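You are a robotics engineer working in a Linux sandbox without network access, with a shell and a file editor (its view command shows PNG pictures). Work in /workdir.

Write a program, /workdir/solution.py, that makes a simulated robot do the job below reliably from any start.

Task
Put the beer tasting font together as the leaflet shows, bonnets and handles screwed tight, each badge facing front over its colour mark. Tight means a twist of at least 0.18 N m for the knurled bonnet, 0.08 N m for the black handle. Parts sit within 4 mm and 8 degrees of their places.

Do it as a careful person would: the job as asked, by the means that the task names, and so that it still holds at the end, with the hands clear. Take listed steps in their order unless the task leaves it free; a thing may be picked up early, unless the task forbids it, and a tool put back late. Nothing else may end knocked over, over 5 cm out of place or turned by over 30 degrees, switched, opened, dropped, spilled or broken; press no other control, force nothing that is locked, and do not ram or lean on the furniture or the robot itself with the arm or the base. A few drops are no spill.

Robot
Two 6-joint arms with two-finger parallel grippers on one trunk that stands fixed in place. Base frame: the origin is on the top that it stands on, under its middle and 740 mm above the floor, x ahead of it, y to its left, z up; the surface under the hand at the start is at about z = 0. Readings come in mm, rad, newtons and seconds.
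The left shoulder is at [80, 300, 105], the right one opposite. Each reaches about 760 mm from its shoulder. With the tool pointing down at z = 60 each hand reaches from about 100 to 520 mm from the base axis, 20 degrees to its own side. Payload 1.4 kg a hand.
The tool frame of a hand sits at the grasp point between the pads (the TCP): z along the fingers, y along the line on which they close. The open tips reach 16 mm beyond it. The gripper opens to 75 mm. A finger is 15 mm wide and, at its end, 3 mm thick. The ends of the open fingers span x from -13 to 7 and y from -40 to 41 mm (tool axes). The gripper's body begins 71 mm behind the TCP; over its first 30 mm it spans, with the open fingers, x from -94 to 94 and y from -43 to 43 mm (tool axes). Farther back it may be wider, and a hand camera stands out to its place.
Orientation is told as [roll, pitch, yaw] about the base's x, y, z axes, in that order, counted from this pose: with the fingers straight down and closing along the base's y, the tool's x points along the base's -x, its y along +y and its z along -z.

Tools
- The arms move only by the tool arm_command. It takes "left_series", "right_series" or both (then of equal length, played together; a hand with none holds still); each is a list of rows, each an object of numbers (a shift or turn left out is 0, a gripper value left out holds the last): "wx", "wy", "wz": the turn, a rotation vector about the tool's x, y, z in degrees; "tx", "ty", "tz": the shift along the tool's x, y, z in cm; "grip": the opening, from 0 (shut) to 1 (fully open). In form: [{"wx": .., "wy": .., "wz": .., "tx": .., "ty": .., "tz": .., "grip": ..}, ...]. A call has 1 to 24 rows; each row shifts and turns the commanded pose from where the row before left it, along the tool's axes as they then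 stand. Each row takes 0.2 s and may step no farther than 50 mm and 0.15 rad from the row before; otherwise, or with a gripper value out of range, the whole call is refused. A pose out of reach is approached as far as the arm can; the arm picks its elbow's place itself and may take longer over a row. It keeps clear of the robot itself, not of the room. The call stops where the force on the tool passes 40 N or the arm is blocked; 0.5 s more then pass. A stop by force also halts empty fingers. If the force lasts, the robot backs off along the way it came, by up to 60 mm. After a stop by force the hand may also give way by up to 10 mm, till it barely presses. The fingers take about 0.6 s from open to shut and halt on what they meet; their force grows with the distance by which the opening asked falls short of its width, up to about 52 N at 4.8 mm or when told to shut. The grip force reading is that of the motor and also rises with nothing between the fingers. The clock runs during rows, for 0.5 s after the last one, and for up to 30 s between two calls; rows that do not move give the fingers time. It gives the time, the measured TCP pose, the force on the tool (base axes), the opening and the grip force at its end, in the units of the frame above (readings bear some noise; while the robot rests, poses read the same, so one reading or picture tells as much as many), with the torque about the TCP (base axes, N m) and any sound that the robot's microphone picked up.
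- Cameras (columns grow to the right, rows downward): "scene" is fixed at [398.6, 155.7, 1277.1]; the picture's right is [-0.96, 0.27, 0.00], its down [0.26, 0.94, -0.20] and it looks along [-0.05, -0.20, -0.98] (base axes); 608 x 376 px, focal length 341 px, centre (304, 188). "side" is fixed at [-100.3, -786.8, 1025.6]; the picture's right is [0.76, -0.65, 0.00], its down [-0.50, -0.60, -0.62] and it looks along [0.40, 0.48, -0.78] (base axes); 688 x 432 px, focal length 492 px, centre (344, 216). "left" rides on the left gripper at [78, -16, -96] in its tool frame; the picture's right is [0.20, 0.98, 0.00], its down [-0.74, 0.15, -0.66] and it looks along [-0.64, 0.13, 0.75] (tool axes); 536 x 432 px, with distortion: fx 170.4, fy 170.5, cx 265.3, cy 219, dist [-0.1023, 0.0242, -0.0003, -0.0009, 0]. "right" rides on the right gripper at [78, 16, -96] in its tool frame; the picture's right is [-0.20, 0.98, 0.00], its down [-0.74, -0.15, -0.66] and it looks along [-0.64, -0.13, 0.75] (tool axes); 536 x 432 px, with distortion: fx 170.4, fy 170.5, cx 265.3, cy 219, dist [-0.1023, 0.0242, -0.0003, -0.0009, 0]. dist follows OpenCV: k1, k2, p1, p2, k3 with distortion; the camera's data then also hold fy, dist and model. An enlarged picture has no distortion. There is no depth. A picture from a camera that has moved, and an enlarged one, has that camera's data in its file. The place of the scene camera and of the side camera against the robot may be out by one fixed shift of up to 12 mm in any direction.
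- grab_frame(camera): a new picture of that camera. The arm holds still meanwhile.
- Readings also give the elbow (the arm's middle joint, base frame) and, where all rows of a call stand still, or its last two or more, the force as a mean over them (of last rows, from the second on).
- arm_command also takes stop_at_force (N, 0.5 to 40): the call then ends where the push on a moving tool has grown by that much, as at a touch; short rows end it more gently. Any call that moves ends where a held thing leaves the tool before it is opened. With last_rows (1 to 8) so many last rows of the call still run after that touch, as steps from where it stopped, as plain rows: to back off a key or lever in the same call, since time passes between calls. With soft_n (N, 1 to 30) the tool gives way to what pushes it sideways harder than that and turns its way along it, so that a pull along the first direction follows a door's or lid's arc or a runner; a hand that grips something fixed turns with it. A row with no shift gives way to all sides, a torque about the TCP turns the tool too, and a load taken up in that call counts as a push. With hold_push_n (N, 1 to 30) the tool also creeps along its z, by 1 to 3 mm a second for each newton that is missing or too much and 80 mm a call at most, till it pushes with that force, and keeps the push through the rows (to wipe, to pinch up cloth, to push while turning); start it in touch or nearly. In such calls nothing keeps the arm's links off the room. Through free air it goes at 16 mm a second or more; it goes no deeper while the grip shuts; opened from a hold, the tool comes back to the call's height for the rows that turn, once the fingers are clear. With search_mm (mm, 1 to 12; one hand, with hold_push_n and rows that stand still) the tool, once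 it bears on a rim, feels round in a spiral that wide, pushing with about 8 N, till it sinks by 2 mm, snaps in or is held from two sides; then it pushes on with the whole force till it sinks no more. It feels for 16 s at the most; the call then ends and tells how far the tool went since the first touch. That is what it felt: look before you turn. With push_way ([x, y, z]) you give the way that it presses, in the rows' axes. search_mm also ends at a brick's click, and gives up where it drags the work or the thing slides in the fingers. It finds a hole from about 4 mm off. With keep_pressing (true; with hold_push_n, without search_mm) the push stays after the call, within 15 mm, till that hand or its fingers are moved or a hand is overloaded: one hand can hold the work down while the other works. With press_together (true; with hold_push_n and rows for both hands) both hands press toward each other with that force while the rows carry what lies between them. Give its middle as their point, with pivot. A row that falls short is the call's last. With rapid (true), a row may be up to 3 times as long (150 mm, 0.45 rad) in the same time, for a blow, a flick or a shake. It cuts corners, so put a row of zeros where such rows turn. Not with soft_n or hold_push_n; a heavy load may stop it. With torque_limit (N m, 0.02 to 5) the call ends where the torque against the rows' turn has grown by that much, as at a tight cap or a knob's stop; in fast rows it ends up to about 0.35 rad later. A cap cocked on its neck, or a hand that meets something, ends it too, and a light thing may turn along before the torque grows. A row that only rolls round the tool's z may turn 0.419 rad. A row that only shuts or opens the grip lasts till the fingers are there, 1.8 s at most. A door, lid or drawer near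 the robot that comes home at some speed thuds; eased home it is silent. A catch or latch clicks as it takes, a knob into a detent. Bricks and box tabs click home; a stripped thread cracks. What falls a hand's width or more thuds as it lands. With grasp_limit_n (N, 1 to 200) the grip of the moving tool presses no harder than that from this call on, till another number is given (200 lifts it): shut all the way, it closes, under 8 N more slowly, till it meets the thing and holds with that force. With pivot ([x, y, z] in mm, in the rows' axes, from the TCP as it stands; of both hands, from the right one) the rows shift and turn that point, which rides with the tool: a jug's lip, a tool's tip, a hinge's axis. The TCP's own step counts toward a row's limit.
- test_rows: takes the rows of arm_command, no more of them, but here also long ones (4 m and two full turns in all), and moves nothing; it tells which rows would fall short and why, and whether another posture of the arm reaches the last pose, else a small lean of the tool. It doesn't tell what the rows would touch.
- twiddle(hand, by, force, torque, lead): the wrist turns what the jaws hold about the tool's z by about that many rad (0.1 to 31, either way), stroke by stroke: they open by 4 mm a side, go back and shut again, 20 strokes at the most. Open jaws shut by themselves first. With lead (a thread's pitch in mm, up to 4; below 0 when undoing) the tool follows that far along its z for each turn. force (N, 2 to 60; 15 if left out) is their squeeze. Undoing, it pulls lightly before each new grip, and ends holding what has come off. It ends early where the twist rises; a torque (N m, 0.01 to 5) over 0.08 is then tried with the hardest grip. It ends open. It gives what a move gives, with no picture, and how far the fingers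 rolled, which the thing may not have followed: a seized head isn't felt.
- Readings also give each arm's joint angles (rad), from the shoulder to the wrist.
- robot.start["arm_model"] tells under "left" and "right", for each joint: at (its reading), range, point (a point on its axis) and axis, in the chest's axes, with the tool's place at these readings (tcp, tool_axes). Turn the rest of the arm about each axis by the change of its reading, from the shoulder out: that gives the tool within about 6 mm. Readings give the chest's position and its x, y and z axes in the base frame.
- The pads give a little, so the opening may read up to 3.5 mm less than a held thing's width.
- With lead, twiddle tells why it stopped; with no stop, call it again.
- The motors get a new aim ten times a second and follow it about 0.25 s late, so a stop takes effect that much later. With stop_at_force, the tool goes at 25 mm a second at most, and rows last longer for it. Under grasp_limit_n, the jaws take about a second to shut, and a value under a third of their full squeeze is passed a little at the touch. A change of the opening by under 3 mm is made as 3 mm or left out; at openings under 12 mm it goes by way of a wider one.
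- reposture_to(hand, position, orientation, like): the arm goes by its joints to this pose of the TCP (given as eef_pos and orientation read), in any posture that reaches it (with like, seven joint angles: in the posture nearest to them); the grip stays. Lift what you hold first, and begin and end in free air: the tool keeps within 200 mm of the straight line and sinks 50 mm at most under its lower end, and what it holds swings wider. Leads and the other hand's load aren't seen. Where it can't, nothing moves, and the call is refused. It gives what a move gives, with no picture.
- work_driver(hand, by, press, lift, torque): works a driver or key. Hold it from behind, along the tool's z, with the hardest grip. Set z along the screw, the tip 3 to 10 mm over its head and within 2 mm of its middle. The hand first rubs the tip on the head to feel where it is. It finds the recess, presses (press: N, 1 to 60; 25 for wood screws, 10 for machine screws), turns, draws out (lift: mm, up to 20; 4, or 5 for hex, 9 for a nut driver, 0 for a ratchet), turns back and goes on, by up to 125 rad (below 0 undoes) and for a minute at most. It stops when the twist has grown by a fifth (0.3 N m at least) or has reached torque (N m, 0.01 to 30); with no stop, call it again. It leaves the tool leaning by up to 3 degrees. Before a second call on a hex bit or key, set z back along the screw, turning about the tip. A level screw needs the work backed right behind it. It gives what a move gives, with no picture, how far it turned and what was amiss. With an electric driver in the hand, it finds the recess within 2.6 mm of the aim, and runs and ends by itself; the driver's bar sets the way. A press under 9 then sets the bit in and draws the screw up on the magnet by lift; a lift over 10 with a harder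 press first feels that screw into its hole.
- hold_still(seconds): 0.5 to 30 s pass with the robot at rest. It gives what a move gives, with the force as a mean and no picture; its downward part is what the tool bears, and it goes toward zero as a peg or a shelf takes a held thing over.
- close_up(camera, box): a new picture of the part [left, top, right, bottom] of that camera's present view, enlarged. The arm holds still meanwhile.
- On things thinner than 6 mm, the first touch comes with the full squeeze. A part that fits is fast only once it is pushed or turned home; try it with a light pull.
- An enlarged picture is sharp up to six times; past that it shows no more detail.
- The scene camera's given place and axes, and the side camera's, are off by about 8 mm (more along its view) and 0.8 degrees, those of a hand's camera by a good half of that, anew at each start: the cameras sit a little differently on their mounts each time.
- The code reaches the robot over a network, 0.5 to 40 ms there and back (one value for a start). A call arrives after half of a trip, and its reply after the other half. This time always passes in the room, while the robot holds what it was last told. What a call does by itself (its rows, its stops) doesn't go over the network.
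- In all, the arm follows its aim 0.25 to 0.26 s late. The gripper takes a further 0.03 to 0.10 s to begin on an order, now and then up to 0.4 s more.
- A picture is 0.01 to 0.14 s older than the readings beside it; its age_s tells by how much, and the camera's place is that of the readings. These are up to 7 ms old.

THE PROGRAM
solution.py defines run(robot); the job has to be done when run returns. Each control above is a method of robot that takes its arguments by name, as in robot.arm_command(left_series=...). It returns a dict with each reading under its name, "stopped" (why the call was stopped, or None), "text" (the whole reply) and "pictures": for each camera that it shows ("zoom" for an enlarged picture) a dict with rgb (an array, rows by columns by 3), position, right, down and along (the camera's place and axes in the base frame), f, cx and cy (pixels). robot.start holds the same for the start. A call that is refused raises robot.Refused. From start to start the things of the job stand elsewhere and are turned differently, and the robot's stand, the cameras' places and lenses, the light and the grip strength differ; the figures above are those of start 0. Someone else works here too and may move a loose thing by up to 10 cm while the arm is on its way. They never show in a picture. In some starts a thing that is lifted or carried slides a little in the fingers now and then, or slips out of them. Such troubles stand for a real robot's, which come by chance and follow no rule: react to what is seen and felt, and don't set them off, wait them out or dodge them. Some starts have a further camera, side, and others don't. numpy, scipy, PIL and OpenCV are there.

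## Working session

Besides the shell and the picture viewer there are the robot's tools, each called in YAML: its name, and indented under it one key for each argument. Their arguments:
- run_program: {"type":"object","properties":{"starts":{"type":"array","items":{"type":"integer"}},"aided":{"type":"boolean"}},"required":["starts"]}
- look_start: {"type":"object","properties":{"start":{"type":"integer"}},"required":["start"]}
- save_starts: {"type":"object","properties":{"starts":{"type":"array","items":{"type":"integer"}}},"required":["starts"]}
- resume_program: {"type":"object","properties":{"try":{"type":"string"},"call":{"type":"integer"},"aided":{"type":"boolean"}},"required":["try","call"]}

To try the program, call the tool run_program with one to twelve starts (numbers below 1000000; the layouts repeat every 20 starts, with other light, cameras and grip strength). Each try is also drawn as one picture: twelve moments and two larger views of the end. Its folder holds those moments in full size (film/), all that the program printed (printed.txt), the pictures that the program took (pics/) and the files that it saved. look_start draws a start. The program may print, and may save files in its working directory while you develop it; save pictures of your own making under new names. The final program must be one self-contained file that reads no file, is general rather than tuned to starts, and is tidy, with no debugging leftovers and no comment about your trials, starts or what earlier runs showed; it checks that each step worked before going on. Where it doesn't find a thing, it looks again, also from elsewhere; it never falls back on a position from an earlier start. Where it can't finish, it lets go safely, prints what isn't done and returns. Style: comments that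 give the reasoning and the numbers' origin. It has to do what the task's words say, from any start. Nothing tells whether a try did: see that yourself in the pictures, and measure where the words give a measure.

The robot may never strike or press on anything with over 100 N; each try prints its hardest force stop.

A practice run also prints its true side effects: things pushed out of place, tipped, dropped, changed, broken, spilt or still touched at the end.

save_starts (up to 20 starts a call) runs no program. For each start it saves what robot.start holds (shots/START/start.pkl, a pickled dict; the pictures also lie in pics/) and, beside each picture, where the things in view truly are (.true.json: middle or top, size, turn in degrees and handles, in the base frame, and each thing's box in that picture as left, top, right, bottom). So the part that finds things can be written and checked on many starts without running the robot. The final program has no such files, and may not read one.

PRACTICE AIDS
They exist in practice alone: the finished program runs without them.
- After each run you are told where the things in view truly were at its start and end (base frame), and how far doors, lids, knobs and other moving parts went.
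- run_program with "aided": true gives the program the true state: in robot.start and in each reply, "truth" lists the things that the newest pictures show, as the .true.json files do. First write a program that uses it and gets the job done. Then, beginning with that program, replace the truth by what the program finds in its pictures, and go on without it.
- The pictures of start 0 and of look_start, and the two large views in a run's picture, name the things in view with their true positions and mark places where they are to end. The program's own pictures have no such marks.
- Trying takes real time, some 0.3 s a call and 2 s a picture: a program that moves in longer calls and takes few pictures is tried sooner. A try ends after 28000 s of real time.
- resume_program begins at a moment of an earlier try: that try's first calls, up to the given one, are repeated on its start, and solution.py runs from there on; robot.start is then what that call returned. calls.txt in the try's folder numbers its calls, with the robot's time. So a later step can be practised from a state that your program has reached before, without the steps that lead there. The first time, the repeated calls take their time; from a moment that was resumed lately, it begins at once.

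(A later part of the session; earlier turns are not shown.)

```bash
cd /workdir; cat src/d_hand.py src/e_arm.py
```

```text
# ======================================================================== the hand's shape
# Tool axes; y counts from a pad's face. Measured in pictures of the gripper: each finger is a
# triangle with a straight edge on the camera's side and a long wing on the other.

FINGER = np.array([[7, 0, 16], [-6, 0, 16], [7, 3.4, 16], [-6, 3.4, 16], [14, 0, -66],
                   [13, 26, -52], [13, 26, -70], [-50, 0, -38], [-50, 12, -38], [-50, 20, -70], [-50, 0, -70]])
WING = np.array([[x, y, z] for x, z in ((-50, -38), (-50, -70), (-90, -63), (-90, -70)) for y in (0, 14)])
PAD_CORNER = np.array([7., 0., 16.])
FULL_WIDTH = 75.


def hand_solids(width, margin):
    fingers = [Hull((part + [0, width / 2, 0]) * [1, s, 1], margin) for part in (FINGER, WING) for s in (-1, 1)]
    return fingers + [Box((-94, -46, -64), (14, 46, -110), weight=0), upright(-44, 0, -200, -110, 38, weight=0)]


def finger_edges(width, eye):
    """The fingers' outlines as the hand's camera, at eye, sees them against the table."""
    lines = []
    for s in (-1, 1):
        def line(a, b, outward, weight=1.):
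            a, b = ((np.array(p) + [0, width / 2, 0]) * [1, s, 1] for p in (a, b))
            lines.append(Line(a, b, np.array(outward) * [1, s, 1], DARK, weight))

        beside = s * eye[1] - width / 2
        line((9.7, 8.1, -18.5), (11.6, 19.45, -48), Y)
        for y in (.6, 1.1):
            line((7, y, 16), (7, y + .3, 16), Z, 2.)
        if beside < -5:
            line((7.1, 3.5, 13.5), (9.4, 6.85, -13.5), Y)
            if width > 10:
                line((-6.2, -.3, 14), (-50.5, 2.2, -38), -Y)
        elif beside > 5 and width > 10:
            line((7, -.75, 14), (15.3, 2.4, -48), -Y)
    return lines


def hand_balls(width, eye):
    """Points with radii that cover the hand and its camera, for keeping clear of things."""
    balls = []
    for z in (16, 8, 0, -10, -20, -30, -40, -50, -60, -68):
        wing, edge = np.interp(-z, [-16, 38, 52, 63], [-6, -50, -64, -90]), np.interp(-z, [-16, 68], [7, 14])
        thick = np.interp(-z, [-16, 16, 52], [3.4, 7.5, 26])
        for x in np.linspace(wing, edge, int((edge - wing) / 11) + 2):
            outside = min(thick, np.interp(x, [-90, -50, 13], [14, 20, 26]))
            balls += [(x, s * (width / 2 + y), z, 0) for s in (-1, 1) for y in (0, outside)]
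    balls += [(x, y, -84, 13) for x in np.linspace(-80, 0, 6) for y in (-31, -10, 10, 31)]
    balls += [(-44, 0, z, r) for z, r in ((-112, 34), (-140, 36), (-166, 42))]
    lens = eye + [7, 0, -9]
    balls += [(*lens, 30)] + [(*(lens + t * ([-13, 0, -122] - lens)), 14) for t in (.35, .55, .75)]
    return np.array(balls)


def find_mount(pictures, widths, nominal):
    """The camera's pose in the tool's axes, from pictures of the fingers at several openings.
    It is within 13 mm and about half a degree of the nominal one."""
    for picture in pictures:
        picture.C = nominal.copy()
    views = [(p, finger_edges(w, nominal[:3, 3])) for p, w in zip(pictures, widths)]
    fit = search(views, np.eye(4), spread([5.5] * 3, [.003] * 3))
    return inv(fit.T) @ nominal, fit.score


# ======================================================================== the arm's errors

class Posture:
    """Where the tool truly is at given joint readings, learnt from sightings of known things.

    A Kalman filter holds the joints' zero errors, the base's and the tool's offsets, the
    joints' give under gravity, and a rest that holds only near the last sighting. Together
    they reach 20 mm and 6 degrees; what is left after a few sightings is about a millimetre."""

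    ZERO, BASE, TOOL, GIVE, NEAR = slice(0, 6), slice(6, 12), slice(12, 18), slice(18, 24), slice(24, 30)
    NEAR_SIGMA = (.0015, .0015, .0015, .0025, .0025, .0025)
    BASE_PIVOT = shift(400, 0, 0)

    def __init__(self, hand):
        self.hand, self.last = hand, np.zeros(6)
        self.x = np.zeros(30)
        self.x[self.GIVE] = 0, .001, .001, .002, 0, 0
        self.cov = spread((.015, .015, .02, .04, .04, .05), (15, 15, 8, .02, .02, .015),
                          [1.2] * 3, [.008] * 3, (0, .001, .0015, .005, .005, 0), self.NEAR_SIGMA)

    def nearness(self, q):
        return math.exp(-((q - self.last) ** 2).sum() / .5)

    def bent(self, q):
        load = gravity_torques(*chain(self.hand, q))
        return q + self.x[self.ZERO] + load * self.x[self.GIVE] + self.nearness(q) * self.x[self.NEAR]

    def base(self):
        return self.BASE_PIVOT @ twist(self.x[self.BASE]) @ inv(self.BASE_PIVOT)

    def tool(self, q):
        return self.base() @ chain(self.hand, self.bent(q))[2] @ twist(self.x[self.TOOL])

    def joints(self, T):
        """The readings at which the tool truly is at T."""
        q = want = solve_joints(self.hand, inv(self.base()) @ T @ inv(twist(self.x[self.TOOL])))
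        for _ in range(2):
            q = q + want - self.bent(q)
        return q

    def move_to(self, q):
        """Prepares for a sighting at q. Returns the tool's world twist per unit of each error."""
        if not np.array_equal(q, self.last):
            keep = np.ones(30)
            keep[self.NEAR] = self.nearness(q)
            self.x, self.cov, self.last = self.x * keep, self.cov * np.outer(keep, keep), q
            self.cov[self.NEAR, self.NEAR] += spread(self.NEAR_SIGMA) * (1.05 - keep[-1] ** 2)
        points, axes, T = chain(self.hand, self.bent(q))
        J = adjoint(self.base()) @ np.hstack([np.cross(points, axes), axes]).T
        return np.hstack([J, adjoint(self.BASE_PIVOT), adjoint(self.tool(q)), J * gravity_torques(points, axes, T), J])

    def learn(self, rate, prior, x, cov):
        """A fit found the twist x = rate @ errors + others, its covariance fell from prior to cov."""
        gain = self.cov @ rate.T @ np.linalg.inv(prior)
        self.x = self.x + gain @ x
        self.cov = self.cov - gain @ (prior - cov) @ gain.T


# ======================================================================== the arms

class Arm:
    """One arm with its camera. Poses given to it and by it are true poses in the world, which
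    is the base frame as it is tied to the font."""

    def __init__(self, bench, hand):
        self.bench, self.hand, self.posture = bench, hand, Posture(hand)
        self.command = self.reading()
        self.lens = Picture(bench.robot.start['pictures'][hand])
        self.mount = inv(self.reading()) @ self.lens.C
        self.held, self.grip, self.held_width, self.drift = None, None, 0., np.zeros(6)

    # -------------------------------------------------------------------- readings
    def value(self, name):
        return self.bench.readings[f'{self.hand}_{name}']

    def reading(self):
        R = Rotation.from_euler('xyz', self.value('orientation')).as_matrix()
        return pose(R, self.value('eef_pos')) @ FINGERS_DOWN

    def joints(self):
        return solve_joints(self.hand, self.reading())

    def tool(self):
        return self.posture.tool(self.joints())

    def width(self):
        return max(self.value('gripper_width'), 0.)

    def body(self, margin=2.):
        """The hand, and the arm's links, as things that hide others or are in their way."""
        points = apply(self.posture.base(), chain(self.hand, self.joints())[0])
        points[0, 2] = 0
        links = [Rod(a, b, 42 + margin, weight=0) for a, b in zip(points[:4], points[1:5])]
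        links += [Ball(p, 52 + margin, weight=0) for p in points[1:5]]
        eye = self.mount[:3, 3]
        camera = [Ball(eye + [14, 0, -17], 21, weight=0), Rod(eye + [7, 0, -15], (-13, 0, -122), 8, weight=0)]
        return [Thing('hand', hand_solids(self.width(), margin) + camera, (0, 0, -90), 150, self.tool()),
                Thing('arm', links, points[2], 480, np.eye(4))]

    # -------------------------------------------------------------------- moving
    def send(self, rows, **options):
        """Returns whether all rows ran. Otherwise the command goes on from where the tool is."""
        for k in range(0, len(rows), 24):
            reply = self.bench.robot.arm_command(**{self.hand + '_series': rows[k:k + 24]}, **options)
            self.bench.readings = reply
            if reply['stopped']:
                break
        distance, angle = apart(self.command, self.reading())
        done = not reply['stopped'] and distance < 25 and angle < .2
        if not done:
            self.command = self.reading()
        if self.held:
            self.held.T = self.tool() @ self.grip
            if not self.feels(self.held_width):
                part, self.held = self.held, None
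                raise Lost(f'the {part.name} slipped out of the fingers')
        return done

    def feels(self, width):
        """Whether the shut fingers hold something that wide; the pads give by up to 3.5 mm."""
        return max(width - 4, width / 3) < self.width() < width + 3

    def follow(self, commands, step=45., opening=None, **options):
        """Straight from command to command, in rows of at most step mm and step / 320 rad."""
        rows = []
        for goal in commands:
            distance, angle = apart(self.command, goal)
            count = max(1, math.ceil(max(distance, angle * 320) / step))
            for left in range(count, 0, -1):
                ahead = between(self.command, goal, 1 / left)
                x = untwist(inv(self.command) @ ahead) * ([.1] * 3 + [1 / DEG] * 3)
                rows.append(dict(zip(('tx', 'ty', 'tz', 'wx', 'wy', 'wz'), x.tolist())))
                self.command = ahead
        if opening is not None:
            rows[0]['grip'] = min(opening / FULL_WIDTH, 1.)
        return self.send(rows, **options)

    def command_for(self, T):
        return chain(self.hand, self.posture.joints(T))[2]

    def glide(self, *poses, **options):
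        return self.follow([self.command_for(T) for T in poses], **options)

    def nudge(self, *poses, learn=.6, step=8., **options):
        """A short, exact move. The soft joints rest a few mm off their aim, and wander by about
        one, so a share of each miss is learnt and allowed for in the next move."""
        goals = [self.command_for(T) for T in poses]
        done = self.follow([goal @ twist(self.drift) for goal in goals], step, **options)
        most = np.repeat((7, .02), 3)
        self.drift = (self.drift + learn * untwist(inv(self.reading()) @ goals[-1])).clip(-most, most)
        return done

    def miss(self, T, point=PAD_CORNER):
        """By how much a point of the tool misses the place that it has at T."""
        return apply(self.tool(), point) - apply(T, point)

    def settle(self, T, within=.5, point=PAD_CORNER, tries=8):
        """Nudges till the point is so near its place sideways; height is half as critical."""
        for _ in range(tries):
            if np.linalg.norm(self.miss(T, point) * [1, 1, .5]) < within:
                break
            self.nudge(T)

    def open(self, width):
        self.held = None
        self.send([{'grip': min(width / FULL_WIDTH, 1.)}])

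    def close(self, force):
        self.send([{'grip': 0.}, {}, {}], grasp_limit_n=force)

    # -------------------------------------------------------------------- planning
    def gaps(self, joints, width, things, load=None):
        """For each set of joint readings, the gap (mm) between each point of the hand and the
        nearest of the things or the table; also the points' heights and their distances from
        the fingertips. load is a held part."""
        balls = hand_balls(width, self.mount[:3, 3])
        levers = np.hypot(*(balls[:, :3] - PAD_CORNER)[:, ::2].T)
        if load:
            outline = part_outline(load)
            balls = np.vstack([balls, np.column_stack([apply(self.grip, outline[:, :3]), outline[:, 3]])])
        base, points, own = self.posture.base(), [], []
        for q in joints:
            links, _, T = chain(self.hand, self.posture.bent(q))
            forearm = links[2] + np.outer((.4, .7, 1), links[3] - links[2])
            hand = apply(T @ twist(self.posture.x[Posture.TOOL]), balls[:, :3])
            points.append(apply(base, np.vstack([hand, forearm])))
            # The robot refuses to bring the camera near the arm's own foot and upper link.
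            rods = [Rod(links[0] * [1, 1, 0], links[0] + 40 * Z, 100), Rod(links[1], links[2], 95)]
            own.append(min(rod.distance(apply(T, self.mount[None, :3, 3]))[0] for rod in rods))
        levers = np.r_[levers, np.zeros(len(balls) - len(levers)), [200] * 3]
        radii, points = np.tile(np.r_[balls[:, 3], [55] * 3], len(joints)), np.concatenate(points)
        heights = points[:, 2] - radii
        gaps = heights.copy()
        for thing in things:
            near = np.flatnonzero(np.linalg.norm(points - thing.centre(), axis=1) - radii < thing.radius + 30)
            if len(near):
                gaps[near] = np.minimum(gaps[near], thing.distance(points[near]) - radii[near])
        gaps = gaps.reshape(len(joints), -1)
        gaps[:, -1] = np.minimum(gaps[:, -1], np.array(own) + 8)
        return gaps, heights.reshape(gaps.shape), levers

    def ease(self, poses, width, ignore=None):
        """How well the arm can take these poses for fine work: from 0 (barely) to 1, or below 0.
        The fingertips are placed to half a millimetre, the far parts of the hand to a centimetre."""
        joints = []
        for T in poses:
            joints.append(self.posture.joints(T))
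            if joint_room(joints[-1]) < .04:
                return -1.
        gaps, _, levers = self.gaps(joints, width, [t for t in self.bench.obstacles() if t is not ignore])
        room = (min(map(joint_room, joints)) - .04) / .2
        return min(room, (gaps / (.5 + np.minimum(.1 * levers, 12))).min() - .4, 1.)

    def clearances(self, joints, width):
        """Room (mm) for travelling, beyond a margin that grows from the fingertips to 8 mm.
        Unknown loose parts are up to 76 mm high, so the table counts as that much higher."""
        things = [t for t in self.bench.obstacles() if t is not self.held] + self.bench.other(self).body(margin=35)
        gaps, heights, levers = self.gaps(joints, width, things, self.held)
        return np.column_stack([(gaps - np.minimum(.15 * levers, 8)).min(1), heights.min(1) - 76])

    def route(self, goal, width):
        """Joint readings to pass on the way to goal: straight, or by one or two random detours."""
        start = self.joints()
        ends = self.clearances([start, goal], width)

        def free(a, b):
            way = joint_steps(a, b, 20)
            # Near a tight end the way may be as tight as that end, elsewhere it has 10 mm to spare.
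            from_ends = np.abs(way[:, None] - [start, goal]).max(2, keepdims=True) * 400
            needed = (np.minimum(ends, 10) - [1, 8] + .05 * from_ends).min(1).clip(max=10)
            return (self.clearances(way, width) > needed).all()

        if free(start, goal):
            return [goal]
        random = np.random.default_rng(0)
        lift = np.array([0, -.35, .1, 0, 0, 0])
        reached = {0: [], 1: []}
        for attempt in range(120):
            size = .15 + attempt / 150
            middle = start + (goal - start) * random.choice((0, .5, 1)) + lift * size * 2
            via = (middle + random.normal(0, size, 6) * [.5, .6, .6, .8, .8, .8]).clip(*(JOINT_RANGE + [.08, -.08]).T)
            if self.clearances([via], width).min() < 15:
                continue
            sides = [side for side, end in enumerate((start, goal)) if free(end, via)]
            if len(sides) == 2:
                return [via, goal]
            for side in sides:
                reached[side].append(via)
                for other in reached[1 - side][-3:]:
                    if free(via, other):
                        return [other, via, goal] if side else [via, other, goal]
        raise Failed(f'no free way for the {self.hand} arm')

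    def travel(self, T, opening=None):
        """To T along a free way. In joint space no point of the way is out of reach."""
        goal, self.drift = self.posture.joints(T), np.zeros(6)
        for _ in range(3):
            stops = [self.joints()] + self.route(goal, max(self.width(), opening or 0))
            way = np.vstack([joint_steps(a, b, 40) for a, b in zip(stops, stops[1:])])
            if self.follow([chain(self.hand, q)[2] for q in way], step=49, opening=opening):
                return
        raise Failed(f'the {self.hand} arm is stopped on its way')

    # -------------------------------------------------------------------- seeing
    def pictures(self, *regions, wide=True):
        """The wide picture, and an enlarged one of each region (centre, radius)."""
        C, robot = self.tool() @ self.mount, self.bench.robot
        self.lens.C = C
        shots = [robot.grab_frame(camera=self.hand)['pictures'][self.hand]] if wide else []
        shots += [robot.close_up(camera=self.hand, box=zoom_box(self.lens, *region))['pictures']['zoom'] for region in regions]
        return [Picture(shot, C) for shot in shots]

    def unsureness(self, point):
        """How far (mm) the hand may misjudge where a point is."""
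        rate = adjoint(shift(*-point))[:3] @ self.posture.move_to(self.joints())
        return math.sqrt(np.trace(rate @ self.posture.cov @ rate.T))

    def match(self, thing, pictures, **effort):
        """Fits a thing in this hand's pictures. Also returns how the fit's twist goes with the
        arm's errors, and its covariance beforehand."""
        rate = -adjoint(inv(thing.T)) @ self.posture.move_to(self.joints()) * (thing is not self.held)
        C = self.tool() @ self.mount
        for picture in pictures:
            picture.C = C
        prior = rate @ self.posture.cov @ rate.T + thing.doubt + spread([.2] * 3, [.001] * 3)
        views = [(picture, thing.solids) for picture in pictures]
        return search(views, thing.T, prior, self.bench.blockers(thing), **effort), rate, prior

    def sight(self, thing, pictures, least=.35):
        """Fits a thing. If the share least of its edges is found, the misfit is shared out
        between the thing's pose and the arm's errors. Returns whether it was."""
        fit, rate, prior = self.match(thing, pictures)
        C = pictures[0].C
        self.bench.note(self.hand, thing, pictures, fit)
        if fit.score < least or fit.hits < 20:
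            return False
        self.posture.learn(rate, prior, fit.x, fit.cov)
        self.bench.correct(thing, prior, fit)
        C = thing.T @ inv(fit.T) @ C
        for picture in pictures:
            picture.C = C
        if self.held:
            self.held.T = self.tool() @ self.grip
        return True


def joint_steps(a, b, step):
    """Joint readings from a (left out) to b that move the tool by about step mm each."""
    turn_rate = np.abs([b[0] - a[0], (b - a)[1:4].sum(), b[4] - a[4], b[5] - a[5]])
    count = max(np.linalg.norm((b - a) * [480, 480, 380, 240, 170, 100]), 320 * np.linalg.norm(turn_rate)) / step
    return np.linspace(a, b, math.ceil(count + 1e-9) + 1)[1:]


def part_outline(part):
    """Points with radii that cover a part."""
    if part.kind in ('tray', 'grid'):
        return np.array([(x, y, z, 0) for x in np.linspace(-135, 135, 19) for y in (-28, 0, 28) for z in (0, part.height)])
    if part.kind == 'badge':
        return np.array([(0, 25 * math.sin(a), 47 + 25 * math.cos(a), 4) for a in np.arange(12) * 30 * DEG] + [(0, 0, 8, 8)])
    r = {'pin': 7, 'washer': 10.5, 'bonnet': 15.6, 'handle': 13}[part.kind]
    return np.array([(r * math.cos(a), r * math.sin(a), z, 0) for a in np.arange(8) * 45 * DEG
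                     for z in np.linspace(0, part.height, part.height // 15 + 2)])


def zoom_box(lens, centre, radius):
    """The part of a camera's view that holds a ball; enlarging gains nothing beyond six times."""
    point = apply(inv(lens.C), centre)
    uv = lens.pixels(point + radius * np.vstack([across(unit(point)), -np.array(across(unit(point)))]))
    half = lens.size * np.clip((np.ptp(uv, axis=0) / lens.size).max(), 1 / 6, 1) / 2
    middle = np.clip(lens.pixels(point), half, lens.size - half)
    return [int(v) for v in np.r_[middle - half, middle + half].round()]
```

```bash
cd /workdir; cat src/f_bench.py src/g_find.py
```

```text
# ======================================================================== the bench

class Bench:
    """What is known of the work place."""

    def __init__(self, robot):
        self.robot, self.readings = robot, robot.start
        self.things, self.font, self.earlier = [], None, {}
        self.cameras = {name: Picture(data).C for name, data in robot.start['pictures'].items() if name not in SIDE}
        self.arms = {hand: Arm(self, hand) for hand in SIDE}
        # The scene camera's pole stands on the base frame's origin.
        self.fixtures = [Thing('pole', [upright(0, 0, 0, 900, 60)], (0, 0, 300), 400, np.eye(4))]

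    def other(self, arm):
        return self.arms['left' if arm.hand == 'right' else 'right']

    def obstacles(self):
        return self.things + self.fixtures

    def blockers(self, thing):
        return [t for t in self.things if t is not thing] + [t for arm in self.arms.values() for t in arm.body()]

    def put(self, thing, T, doubt=None):
        """Corrects a thing's pose, and with a board that of the parts on it."""
        for part in self.things:
            if part.board is thing:
                part.T = T @ inv(thing.T) @ part.T
        thing.T, thing.doubt = T, thing.doubt if doubt is None else doubt
        if thing not in self.things:
            self.things.append(thing)

    def correct(self, thing, prior, fit):
        """Gives the thing that share of a fit's twist which its own doubt has in the prior."""
        gain = thing.doubt @ np.linalg.inv(prior)
        self.put(thing, thing.T @ twist(gain @ fit.x), thing.doubt - gain @ (prior - fit.cov) @ gain.T)
        for arm in self.arms.values():
            if arm.held is thing:
                arm.grip = inv(arm.tool()) @ thing.T

    def forget(self, part):
        part.board = None
        if part in self.things:
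            self.things.remove(part)

    def watch(self, part):
        """Fits a part near the font from the fixed cameras, each set right by the font first."""
        for name, C in self.cameras.items():
            box = zoom_box(Picture(self.robot.start['pictures'][name], C), part.centre(), 175)
            picture = Picture(self.robot.close_up(camera=name, box=box)['pictures']['zoom'], C)
            fit = search([(picture, self.font.solids)], self.font.T, spread([1.] * 3, [.001] * 3), self.blockers(self.font))
            self.note(name, self.font, [picture], fit)
            picture.C = self.font.T @ inv(fit.T) @ C
            prior = part.doubt + spread([.7] * 3, [.003] * 3)
            fit = search([(picture, part.solids)], part.T, prior, self.blockers(part))
            self.note(name, part, [picture], fit)
            if fit.score > .4 and fit.hits > 30:
                self.correct(part, prior, fit)

    def clear_for(self, arm=None):
        """One arm works at a time; the other waits at the side."""
        for other in self.arms.values():
            if other is not arm and apart(other.tool(), park_pose(other.hand))[0] > 60:
                other.travel(park_pose(other.hand))

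    def overview(self):
        """From each fixed camera, the wide picture and three enlarged ones that cover the table."""
        views = {}
        for name, C in self.cameras.items():
            wide = Picture(self.robot.grab_frame(camera=name)['pictures'][name], C)
            boxes = [zoom_box(wide, (370, y, 30), 290) for y in (300, -130, -540)]
            views[name] = [wide] + [Picture(self.robot.close_up(camera=name, box=box)['pictures']['zoom'], C) for box in boxes]
        return views

    def note(self, *what):
        pass


def park_pose(hand):
    """Out at the side, where the arm hides nothing from the fixed cameras."""
    return pointing((40, 610 * SIDE[hand], 190), 94 * DEG * SIDE[hand], 25 * DEG)


def viewpoint(arm, point, distance, tilt, turned_by=0.):
    """A free tool pose from which the camera sees a point past the fingers: as near as may be
    to the given distance, tilt, and heading off the arm's own direction. None if there is none."""
    radial = math.atan2(*(point - arm_base(arm.hand))[1::-1])
    options = itertools.product(np.arange(0, 71, 10) * DEG, np.arange(-80, 81, 20) * DEG, (1, 1.25, 1.5, 1.9))
    for t, heading, farther in sorted(options, key=lambda o: 1.5 * abs(o[0] - tilt) + abs(o[1] - turned_by) + 2 * o[2]):
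        T = pointing((0, 0, 0), radial + heading, t)
        T[:3, 3] = point - T[:3, :3] @ (arm.mount[:3, 3] + distance * farther * unit([-.2, 0, 1]))
        q = arm.posture.joints(T)
        if joint_room(q) > .15 and arm.clearances([q], FULL_WIDTH).min() > 20:
            return T
    return None


def calibrate(arm):
    """Finds the hand camera's true place from the fingers, which it sees against the bare table
    between the arms."""
    s = SIDE[arm.hand]
    arm.travel(pointing((150, 100 * s, 130), -75 * DEG * s))
    pictures, widths = [], []
    for width in (75, 45, 19, 0):
        arm.open(width)
        pictures += arm.pictures((apply(arm.tool(), (0, 0, -15)), 52), wide=False)
        widths.append(arm.width())
    arm.mount, score = find_mount(pictures, widths, arm.mount)
    return score


# ======================================================================== finding things

class TopView:
    """Pictures from one camera laid onto the level plane at height z, in cells of CELL mm.
    Colours are relative to the table's, which fills most of the area that the arms reach."""

    CELL, CORNER, SIZE = 2.5, np.array([40., -900.]), (272, 624)

    def __init__(self, pictures, z, blockers):
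        cells = self.CORNER + self.CELL * np.indices(self.SIZE).transpose(1, 2, 0)
        points, eye = np.dstack([cells, np.full(self.SIZE, z)]), pictures[0].C[:3, 3]
        self.rgb, self.seen = np.zeros(points.shape, np.float32), np.zeros(self.SIZE, bool)
        for picture in pictures:
            local = apply(inv(picture.C), points)
            shown = picture.shows(local)
            image = picture.blurred(.7)
            layer = cv2.remap(image, picture.pixels(local).astype(np.float32), None, cv2.INTER_LINEAR)
            both = shown & self.seen
            gain = np.median((self.rgb[both] + 1) / (layer[both] + 1), axis=0) if both.any() else 1
            self.rgb[shown], self.seen = (layer * gain)[shown], self.seen | shown
        sights = (points[::2, ::2] - eye).reshape(-1, 3)
        hidden = np.any([thing.hides(eye, sights) for thing in blockers], 0).reshape(-1, self.SIZE[1] // 2)
        self.seen &= cv2.dilate(np.kron(hidden, np.ones((2, 2))), np.ones((3, 3))) == 0
        self.rgb = np.where(self.seen[..., None], self.rgb / np.median(self.rgb[self.seen], axis=0), 1)

    def warmth(self):
        return (self.rgb[..., 0] - self.rgb[..., 2]) / (self.rgb.sum(2) + .5)

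    def darkness(self):
        return -np.log(self.rgb.max(2).clip(.25, 1.1))

    def stripes(self):
        grey = np.log(self.rgb.mean(2) + .2)
        return np.abs(grey - cv2.GaussianBlur(grey, (0, 0), 1.5))

    def oddness(self, size):
        """How far each colour is from the usual one within size mm."""
        image = np.uint8((np.log(self.rgb + .15) * 60 + 140).clip(0, 255))
        usual = cv2.medianBlur(image, 2 * round(size / self.CELL) + 1)
        return (np.linalg.norm(image - usual.astype(float), axis=2) / 60).clip(max=1.2)

    def change(self, earlier):
        return np.linalg.norm(np.log((self.rgb + .15) / (earlier.rgb + .15)), axis=2) + ~earlier.seen

    def only_near(self, point, reach):
        cells = self.CORNER + self.CELL * np.indices(self.SIZE).transpose(1, 2, 0)
        self.seen &= np.linalg.norm(cells - point[:2], axis=2) < reach

    def patches(self, feature, length, width, count):
        """Level poses of the rectangles in which the feature most exceeds that all round them."""
        step = min(.3, .35 * width / length, 20 / length)
        yaws = np.linspace(0, math.pi, round(math.pi / step), endpoint=False)
        offsets = lattice(*[(math.hypot(length, width) / 2 + 12, self.CELL)] * 2)
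        side, scores = math.isqrt(len(offsets)), []
        layers = np.dstack([feature * self.seen, self.seen]).astype(np.float32)
        for yaw in yaws:
            beyond = (np.abs(offsets @ rotation(yaw * Z)[:2, :2]) - [length / 2, width / 2]).max(1).reshape(side, side)
            inner, outer = (cv2.filter2D(layers, -1, mask / mask.sum(), borderType=cv2.BORDER_CONSTANT)
                            for mask in (beyond < 0, (beyond > 2) & (beyond < 12)))
            scores.append((inner[..., 0] / (inner[..., 1] + .1) - outer[..., 0] / (outer[..., 1] + .01))
                          * np.sqrt(outer[..., 1].clip(0)))
        best, turned_by, found = np.max(scores, 0), yaws[np.argmax(scores, 0)], []
        for _ in range(count):
            cell = np.unravel_index(best.argmax(), self.SIZE)
            found.append(flat(*(self.CORNER + self.CELL * np.array(cell)), turned_by[cell]))
            cv2.circle(best, (int(cell[1]), int(cell[0])), round(.6 * max(width, length / 2) / self.CELL), -9, -1)
        return found


# What tells a thing from above: a feature, and the height, length and width of its patch.
SIGNS = {'font': (TopView.warmth, 170, 264, 53), 'parts board': (TopView.warmth, 10, 219, 129),
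         'handle board': (TopView.warmth, 10, 219, 129), 'tray': (TopView.darkness, 20, 269, 55),
         'grid': (TopView.stripes, 14, 270, 56)}
STORED_DOUBT = spread(1.5, 1.5, .5, .01, .01, .01)
LEVEL_DOUBT = spread(7, 7, 2, .004, .004, .05)


def most_central(pictures, point):
    return min(pictures[1:] or pictures, key=lambda p: np.abs(p.pixels(apply(inv(p.C), point)) / p.size - .5).max())


def candidates(bench, thing, pictures, count):
    feature, z, length, width = SIGNS[thing.kind or thing.name]
    view = TopView(pictures, z, bench.blockers(thing))
    return view.patches(feature(view), length, width, count)


def facing_robot(T):
    return T if T[0, 0] > 0 else T @ turn(Z, math.pi)


def find_font(bench, views):
    """The font defines the world; the fixed cameras' poses are corrected to agree with it."""
    font = font_model()
    for camera, pictures in list(views.items()):
        trials = [facing_robot(T @ turn(Z, math.pi / 2)) for T in candidates(bench, font, pictures, 2)]
        fits = [search([(most_central(pictures, T[:3, 3]), font.solids)], T, spread(9, 9, 12, .012, .012, .04),
                       bench.blockers(font)) for T in (trials if font.T is None else [font.T])]
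        fit = max(fits, key=lambda fit: fit.hits)
        bench.note(camera, font, [most_central(pictures, fit.T[:3, 3])], fit)
        if fit.score < .35:
            del bench.cameras[camera], views[camera]
            continue
        if font.T is None:
            font.T = flat(*fit.T[:2, 3], yaw_of(fit.T))
        bench.cameras[camera][:] = font.T @ inv(fit.T) @ bench.cameras[camera]
    if font.T is None:
        raise Failed('the font is not to be seen')
    bench.font = font
    bench.put(font, font.T)


def find_leaflets(bench, views):
    """The two cards stand behind the work. They matter only as things not to knock over."""
    fits = [(search([(pictures[0], card.solids) for pictures in views.values()], flat(580, y, yaw),
                    spread(45, 60, 5, .01, .01, .07), bench.blockers(card), keep=1), card)
            for card in map(leaflet_model, (420, 297)) for y in (-550, -350, -100, 150, 350) for yaw in (-.2, 0, .2)]
    while fits:
        fit, card = max(fits, key=lambda pair: pair[0].hits * pair[0].score)
        card.T = flat(*fit.T[:2, 3], yaw_of(fit.T))
        bench.note('scene', card, views['scene'][:1], fit)
        bench.things.append(card)
        fits = [(f, c) for f, c in fits if c is not card and abs(f.T[1, 3] - fit.T[1, 3]) > 340]


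def find(bench, thing, views, telltales=()):
    """Looks for a board, the tray or the grid on the table. Returns whether it was found."""
    fits = []
    for pictures in views.values():
        for T in candidates(bench, thing, pictures, 3):
            if all(math.dist(T[:2, 3], other.centre()[:2]) > 70 for other in bench.things if other is not thing):
                shown = [(most_central(p, T[:3, 3]), thing.solids + list(telltales)) for p in views.values()]
                fits.append((search(shown, facing_robot(T), LEVEL_DOUBT, bench.blockers(thing), keep=2), shown))
    if not fits:
        return False
    fit, shown = max(fits, key=lambda pair: pair[0].hits * pair[0].score ** 2)
    bench.note('scene', thing, [p for p, _ in shown], fit)
    if fit.score < .45:
        return False
    bench.put(thing, flat(*fit.T[:2, 3], yaw_of(fit.T)), spread(3, 3, .3, .002, .002, .015))
    return True


def survey(bench):
    for arm in bench.arms.values():
        start, s = arm.tool()[:3, 3], SIDE[arm.hand]
        # The hands start over the low things; back and outward leads away from the font.
        arm.glide(pointing(start + [-50, 25 * s, 35], 0, 12 * DEG),
                  pointing((200, 520 * s, 185), 55 * DEG * s, 20 * DEG), park_pose(arm.hand))
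    views = bench.earlier = bench.overview()
    find_font(bench, views)
    find_leaflets(bench, views)
    washers = [Ring((x, 0, 23), Z, 10.45, WHITE, 3.) for x in (-75, 0, 75)]
    for thing, telltales in ((parts_board_model(), washers), (handle_board_model(), ()),
                             (part_model('tray'), ()), (part_model('grid'), ())):
        if not find(bench, thing, views, telltales):
            raise Failed(f'the {thing.name} is not to be seen')
        for kind, y, z in STORED.get(thing.name, ()):
            for x in (-75, 0, 75):
                part = part_model(kind)
                part.board = thing
                bench.put(part, thing.T @ shift(x, y, z), STORED_DOUBT)
```

```bash
cd /workdir; cat src/g_hunt.py src/h_plan.py
```

```text
# ======================================================================== looking for lost parts

# Length and width of the patch that a small part makes from above.
PATCHES = {'pin': (55, 10), 'washer': (19, 19), 'bonnet': (28, 26), 'handle': (60, 24), 'badge': (52, 50)}
# A part that has fallen over rests on two rings, given by their heights along it and their radii.
RINGS = {'pin': ((20, 7), (64.5, 3.9)), 'bonnet': ((0, 15.6), (16, 15.6)),
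         'handle': ((0, 9.2), (64.5, 13.25)), 'badge': ((0, 3.5), (70, 3.5))}


def ground(bench, point):
    """The height of what a part would lie on there: table, board, plate, tray or grid."""
    heights = np.arange(44.5, 0, -1)
    line = np.column_stack([np.tile(point[:2], (len(heights), 1)), heights])
    inside = np.any([thing.distance(line) < 0 for thing in bench.things if thing.radius > 100], 0)
    return heights[inside.argmax()] + .5 if inside.any() else 0.


def lying(bench, part, point, yaw):
    """The pose of a part that lies with its middle over the point and its top toward yaw."""
    way, ((z0, r0), (z1, r1)) = np.array([math.cos(yaw), math.sin(yaw), 0]), RINGS[part.kind]
    h0, h1 = (ground(bench, point + (z - part.height / 2) * way) + r for z, r in RINGS[part.kind])
    slope = math.asin(np.clip((h1 - h0) / (z1 - z0), -.6, .6))
    middle = max(h0 + (part.height / 2 - z0) * math.sin(slope), ground(bench, point) + (r0 + r1) / 2)
    return flat(*point[:2], yaw, middle) @ turn(Y, math.pi / 2 - slope) @ shift(z=-part.height / 2)


def resting_poses(bench, part, point, count):
    """The ways in which a part can rest at a point, with count directions where that matters."""
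    yaws, standing = np.arange(count) * 2 * math.pi / count, flat(*point[:2], 0, ground(bench, point))
    if part.kind in ('tray', 'grid'):
        return [standing @ turn(Z, yaw / 2) for yaw in yaws]
    poses = [lying(bench, part, point, yaw) for yaw in yaws if part.kind in RINGS]
    if part.kind == 'badge':
        return poses + [T @ turn(Z, math.pi) for T in poses]
    return [standing] + poses


def stored_places(bench, kind):
    """The empty places for such a part on its board."""
    places = [board.T @ shift(x, y, z) for board in bench.things
              for stored, y, z in STORED.get(board.name, ()) if stored == kind for x in (-75, 0, 75)]
    return [T for T in places if all(math.dist(t.T[:3, 3], T[:3, 3]) > 15 for t in bench.things if t.kind)]


def resting_doubt(part, T, slide):
    """Doubt about a pose that rests on something, tipping and turning about the part's middle."""
    upright_and_round = abs(T[2, 2]) > .9 and part.kind != 'badge'
    carried = adjoint(inv(T) @ shift(*apply(T, part.middle)))
    tip, spin = (.03, .001) if upright_and_round else (.05, .14)
    return carried @ spread(slide, slide, 1.5, tip, tip, spin) @ carried.T


def sight_marks(arm, point, pictures):
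    """Sights the board or font that is nearest to the point, which sets the arm right there."""
    marks = [t for t in arm.bench.things if t is arm.bench.font or t.name in STORED]
    mark = min(marks, key=lambda t: t.distance(point[None])[0])
    return mark.distance(point[None])[0] > 130 or arm.sight(mark, pictures)


def go_and_see(bench, point, distance, tilt, turned_by=0., rather=None):
    """Brings a hand's camera to a view of the point. Returns the arm, or None if neither can."""
    for arm in sorted(bench.arms.values(), key=lambda a: math.dist(point, arm_base(a.hand)) - 150 * (a is rather)):
        bench.clear_for(arm)
        T = viewpoint(arm, point, distance, tilt, turned_by)
        if T is not None:
            arm.travel(T, FULL_WIDTH)
            return arm
    return None


def identify(arm, part, point):
    """Tries all the ways in which the part could rest on the sight line through the point."""
    bench = arm.bench
    pictures = arm.pictures((point, part.radius + 35), wide=False)
    eye, trials = pictures[0].C[:3, 3], []
    poses = resting_poses(bench, part, point, 16)
    if part.kind == 'bonnet':
        poses.append(poses[0] @ shift(z=part.height) @ turn(X, math.pi))
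    poses = [shift(*(eye - point)[:2] * (apply(T, part.middle)[2] - point[2]) / (eye - point)[2]) @ T for T in poses]
    for part.T in poses + [T for T in stored_places(bench, part.kind) if math.dist(T[:2, 3], point[:2]) < 50]:
        part.doubt = resting_doubt(part, part.T, 6)
        fit = arm.match(part, pictures, budget=1000, keep=2)[0]
        trials.append((fit.score * math.sqrt(fit.hits), part.T @ twist(fit.x)))
    part.T = max(trials, key=lambda trial: trial[0])[1]
    if abs(part.T[2, 2]) < .8 and part.kind in RINGS and part.kind != 'badge':
        part.T = shift(*part.T[:3, 3]) @ turn(Z, math.atan2(part.T[1, 2], part.T[0, 2])) @ turn(Y, lean_of(part.T))
    part.doubt = resting_doubt(part, part.T, 3)
    return arm.sight(part, pictures, .5)


def scan(bench, part, point, reach, tilt=10 * DEG):
    """Looks for a small part within reach of the point, with a hand's camera."""
    arm = go_and_see(bench, point, 200, tilt)
    if arm is None:
        return False
    pictures = arm.pictures((point, reach + 40))
    sight_marks(arm, point, pictures)
    view = TopView(pictures, max(ground(bench, point), BOARD_TOP) + 2, bench.blockers(part))
    feature = view.oddness(PATCHES[part.kind][1] + 25)
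    view.only_near(point, reach + 50)
    spots = [np.r_[T[:2, 3], max(ground(bench, point), BOARD_TOP) + 2] for T in view.patches(feature, *PATCHES[part.kind], 4)]
    return any(identify(arm, part, spot) for spot in spots)


def hunt(bench, part):
    """Finds a lost part: round where it was, where the fixed cameras see something odd that
    has changed, and at last by sweeping the table and the corners under the font."""
    last = part.centre() * [1, 1, 0] + BOARD_TOP * Z
    bench.forget(part)
    if part.kind in PATCHES and scan(bench, part, last, 100):
        return
    bench.clear_for()
    views, earlier = bench.overview(), bench.earlier
    if part.kind not in PATCHES:
        if find(bench, part, views):
            return
    else:
        for name, pictures in views.items():
            view = TopView(pictures, BOARD_TOP + 2, bench.blockers(part))
            feature = view.oddness(PATCHES[part.kind][1] + 25)
            if name in earlier:
                feature = np.minimum(feature, view.change(TopView(earlier[name], BOARD_TOP + 2, bench.fixtures)))
            for T in view.patches(feature, *PATCHES[part.kind], 3):
                if scan(bench, part, T[:3, 3] + BOARD_TOP * Z, 30):
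                    return
        spots = [np.array([x, y, BOARD_TOP]) for x in (200, 370, 540) for y in range(-680, 681, 170)]
        for spot in sorted(spots, key=lambda spot: math.dist(spot, last))[:12]:
            if scan(bench, part, spot, 110, 30 * DEG):
                return
    raise Failed(f'the {part.name} is nowhere to be seen')


def colours_at(pictures, points):
    """Which of the three colours is at which of three points."""
    chromas = []
    for picture, point in zip(pictures, points):
        pixels = picture.pixels(apply(inv(picture.C), point)).round().astype(int).clip(0, picture.size - 1)
        rgb = np.median(picture.rgb[pixels[:, 1], pixels[:, 0]], axis=0)
        chromas.append(rgb / (rgb.sum() + 20))
    return max(itertools.permutations(COLOURS), key=lambda names: sum(c @ COLOURS[n] for c, n in zip(chromas, names)))


def read_marks(bench):
    """Each hand looks at the font from two sides, to learn its arm's errors. Returns the
    colours of the marks, from the left."""
    font, colours = bench.font, None
    for arm in bench.arms.values():
        bench.clear_for(arm)
        calibrate(arm)
        for tilt, turned_by in ((55 * DEG, 0.), (40 * DEG, .6 * SIDE[arm.hand])):
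            T = viewpoint(arm, apply(font.T, (-70, 0, 150)), 260, tilt, turned_by)
            if T is not None:
                arm.travel(T, FULL_WIDTH)
                pictures = arm.pictures((font.centre() + 40 * Z, 180))
                if arm.sight(font, pictures) and not colours:
                    patch = np.c_[np.zeros(15), lattice((6, 3), (2, 2))]
                    marks = [apply(font.T, patch + (-7.75, y, 206.3)) for y in (TAP_PITCH, 0, -TAP_PITCH)]
                    colours = colours_at(pictures[1:] * 3, marks)
    if not colours:
        raise Failed('the colour marks are not to be seen')
    return colours


def check_boards(bench):
    """Looks at the parts on each board, reads the badges' colours, and finds what has strayed."""
    missing = []
    for board in [thing for thing in bench.things if thing.name in STORED]:
        arm = go_and_see(bench, board.centre(), 230, 25 * DEG)
        if arm is None or not arm.sight(board, arm.pictures((board.centre(), 140))):
            raise Failed(f'the {board.name} is not to be seen from near')
        for kind, y, z in STORED[board.name]:
            row = [part for part in bench.things if part.board is board and part.kind == kind]
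            pictures = [arm.pictures((part.centre(), part.radius + 25), wide=False)[0] for part in row]
            if kind == 'badge':
                # The top of the face, which the badge in front does not hide.
                patch = np.c_[np.full(15, -3.4), lattice((8, 4), (2, 2)) + (0, 65)]
                for part, colour in zip(row, colours_at(pictures, [apply(part.T, patch) for part in row])):
                    part.solids, part.colour, part.name = part_model(kind, colour).solids, colour, f'{colour} badge'
            missing += [part for part, picture in zip(row, pictures) if not arm.sight(part, [picture], .45)]
    for part in missing:
        bench.forget(part)
    return missing


# ======================================================================== choosing grasps

class Grasp:
    """The tool's pose G in a part's axes, the width held there, the opening to come with,
    the squeeze (N), and what speaks against it."""

    def __init__(self, G, width, opening, force, cost):
        self.G, self.width, self.opening, self.force, self.cost = G, width, opening, force, cost


def cornered(point, heading, tilt):
    """The tilted tool with the lowest corner of its fingertips at the point."""
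    return pointing(point, heading, tilt) @ shift(*-PAD_CORNER)


# Round parts are held from the side, since the wrist cannot point straight down as high up as
# the taps. Width, opening, squeeze, and ways to hold: the tilts (degrees from the axis), the
# height of the fingertips' corner, how far it reaches past the axis, and the cost. The later
# ways serve for parts that lie on the table.
ROUND = {'pin': (7.8, 30, 20, [((35, 45, 55), 40, 1.5, 0), ((60, 70), 42, -1, .5), ((80, 90), 42, 3, .5)]),
         'washer': (20.9, 38, 15, [((35, 45, 55), -1.5, .5, 0), ((25, 35, 40), .9, .5, .5)]),
         'bonnet': (31.2, 50, 25, [((30, 37, 45, 55), 3, 2, 0), ((60, 75, 90), 1.5, 5, .5)]),
         'handle': (26.5, 50, 25, [((45, 52, 60), 50, 7, 0), ((60, 66, 72), 52, 5, .3), ((80, 90), 56, 8, .5)])}


def list_grasps(kind):
    if kind in ROUND:
        *squeeze, ways = ROUND[kind]
        return [Grasp(cornered((past, 0, height), 0, tilt * DEG), *squeeze, cost)
                for tilts, height, past, cost in ways for tilt in tilts]
    if kind == 'badge':
        # By the rim and slanted, so that the camera passes between the handles; or by the faces.
        disc = shift(z=47)
        rims = [Grasp(disc @ turn(X, way * roll * DEG) @ pointing((0, 0, 0), 0, tilt * DEG) @ shift(z=-9), 58, 70, 30, 0)
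                for way in (1, -1) for roll in (10, 25, 35, 42, 48) for tilt in (0, 12, 18, 24, 38, 45, 52)]
        return rims + [Grasp(disc @ pointing((0, 0, 0), way * 90 * DEG, tilt * DEG) @ shift(z=-6), 7, 32, 30, .1)
                       for way in (1, -1) for tilt in (10, 25, 40, 50)]
    if kind == 'tray':
        return [Grasp(cornered((0, way * 26.7, 8), 0, tilt * DEG), 2, 26, 50, 0) for way in (1, -1) for tilt in (5, 20, 35)]
    return [Grasp(cornered((x, 0, 6.5), 0, tilt * DEG), 55.6, 68, 60, abs(x) / 300)
            for x, tilt in ((20, 0), (17, 5), (-47, 20), (49, 20), (-30, 35), (-38, 28), (0, 10))]


def symmetries(kind):
    """The turns about its own z that leave a part as it was."""
    count = 24 if kind in ROUND else 1 if kind == 'badge' else 2
    return [turn(Z, 2 * math.pi * k / count) for k in range(count)]


def way_off(part, T, tool):
    """The shift, as steep as the jaws allow, that takes open fingers off a part at T."""
    outline, way = part_outline(part), unit(Z - tool[2, 1] * tool[:3, 1])
    depth = ((apply(T, outline[:, :3]) - apply(tool, PAD_CORNER)) @ way + outline[:, 3]).max()
    return shift(*way * max(depth + 10, 25))


class Stop:
    """A pose T in which a part is picked up or put down. It comes and goes along the direction
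    way, and is free of what holds it from the distance entry on."""

    def __init__(self, part, T, entry=0., way=Z):
        self.part, self.T, self.entry, self.way, self.known = part, T, entry, way, {}

    def best(self, arm, grasp):
        """The ease of the grasp here, and the part's pose among its likes that gives it."""
        if (arm, grasp) not in self.known:
            options = [(-1., self.T)]
            for T in (self.T @ S for S in symmetries(self.part.kind)):
                tool = T @ grasp.G
                if tool[2, 2] < .05 and joint_room(solve_joints(arm.hand, tool)) > -.1:
                    poses = [tool, way_off(self.part, T, tool) @ tool, shift(*self.way * (self.entry + 6)) @ tool]
                    ease = arm.ease(poses, grasp.opening, self.part)
                    # Of two that are as easy, the one with the straighter wrist.
                    options.append((ease * (1 - .05 * np.abs(arm.posture.joints(tool)[4:]).sum()), T))
            self.known[arm, grasp] = max(options, key=lambda option: option[0])
        return self.known[arm, grasp]


class Carry:
    """One way to take a part from one stop to another."""

    def __init__(self, arm, grasp, start, end):
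        self.arm, self.grasp, self.start, self.end = arm, grasp, start, end
        self.ease, self.start_T = start.best(arm, grasp)
        if self.ease > 0:
            other, self.end_T = end.best(arm, grasp)
            self.ease = min(self.ease, other)
        self.merit = self.ease / (1 + 4 * grasp.cost)


def best_carry(bench, grasps, start, end):
    carry = max((Carry(arm, grasp, start, end) for arm in bench.arms.values() for grasp in grasps),
                key=lambda carry: carry.merit)
    return carry if carry.ease > 0 else None
```

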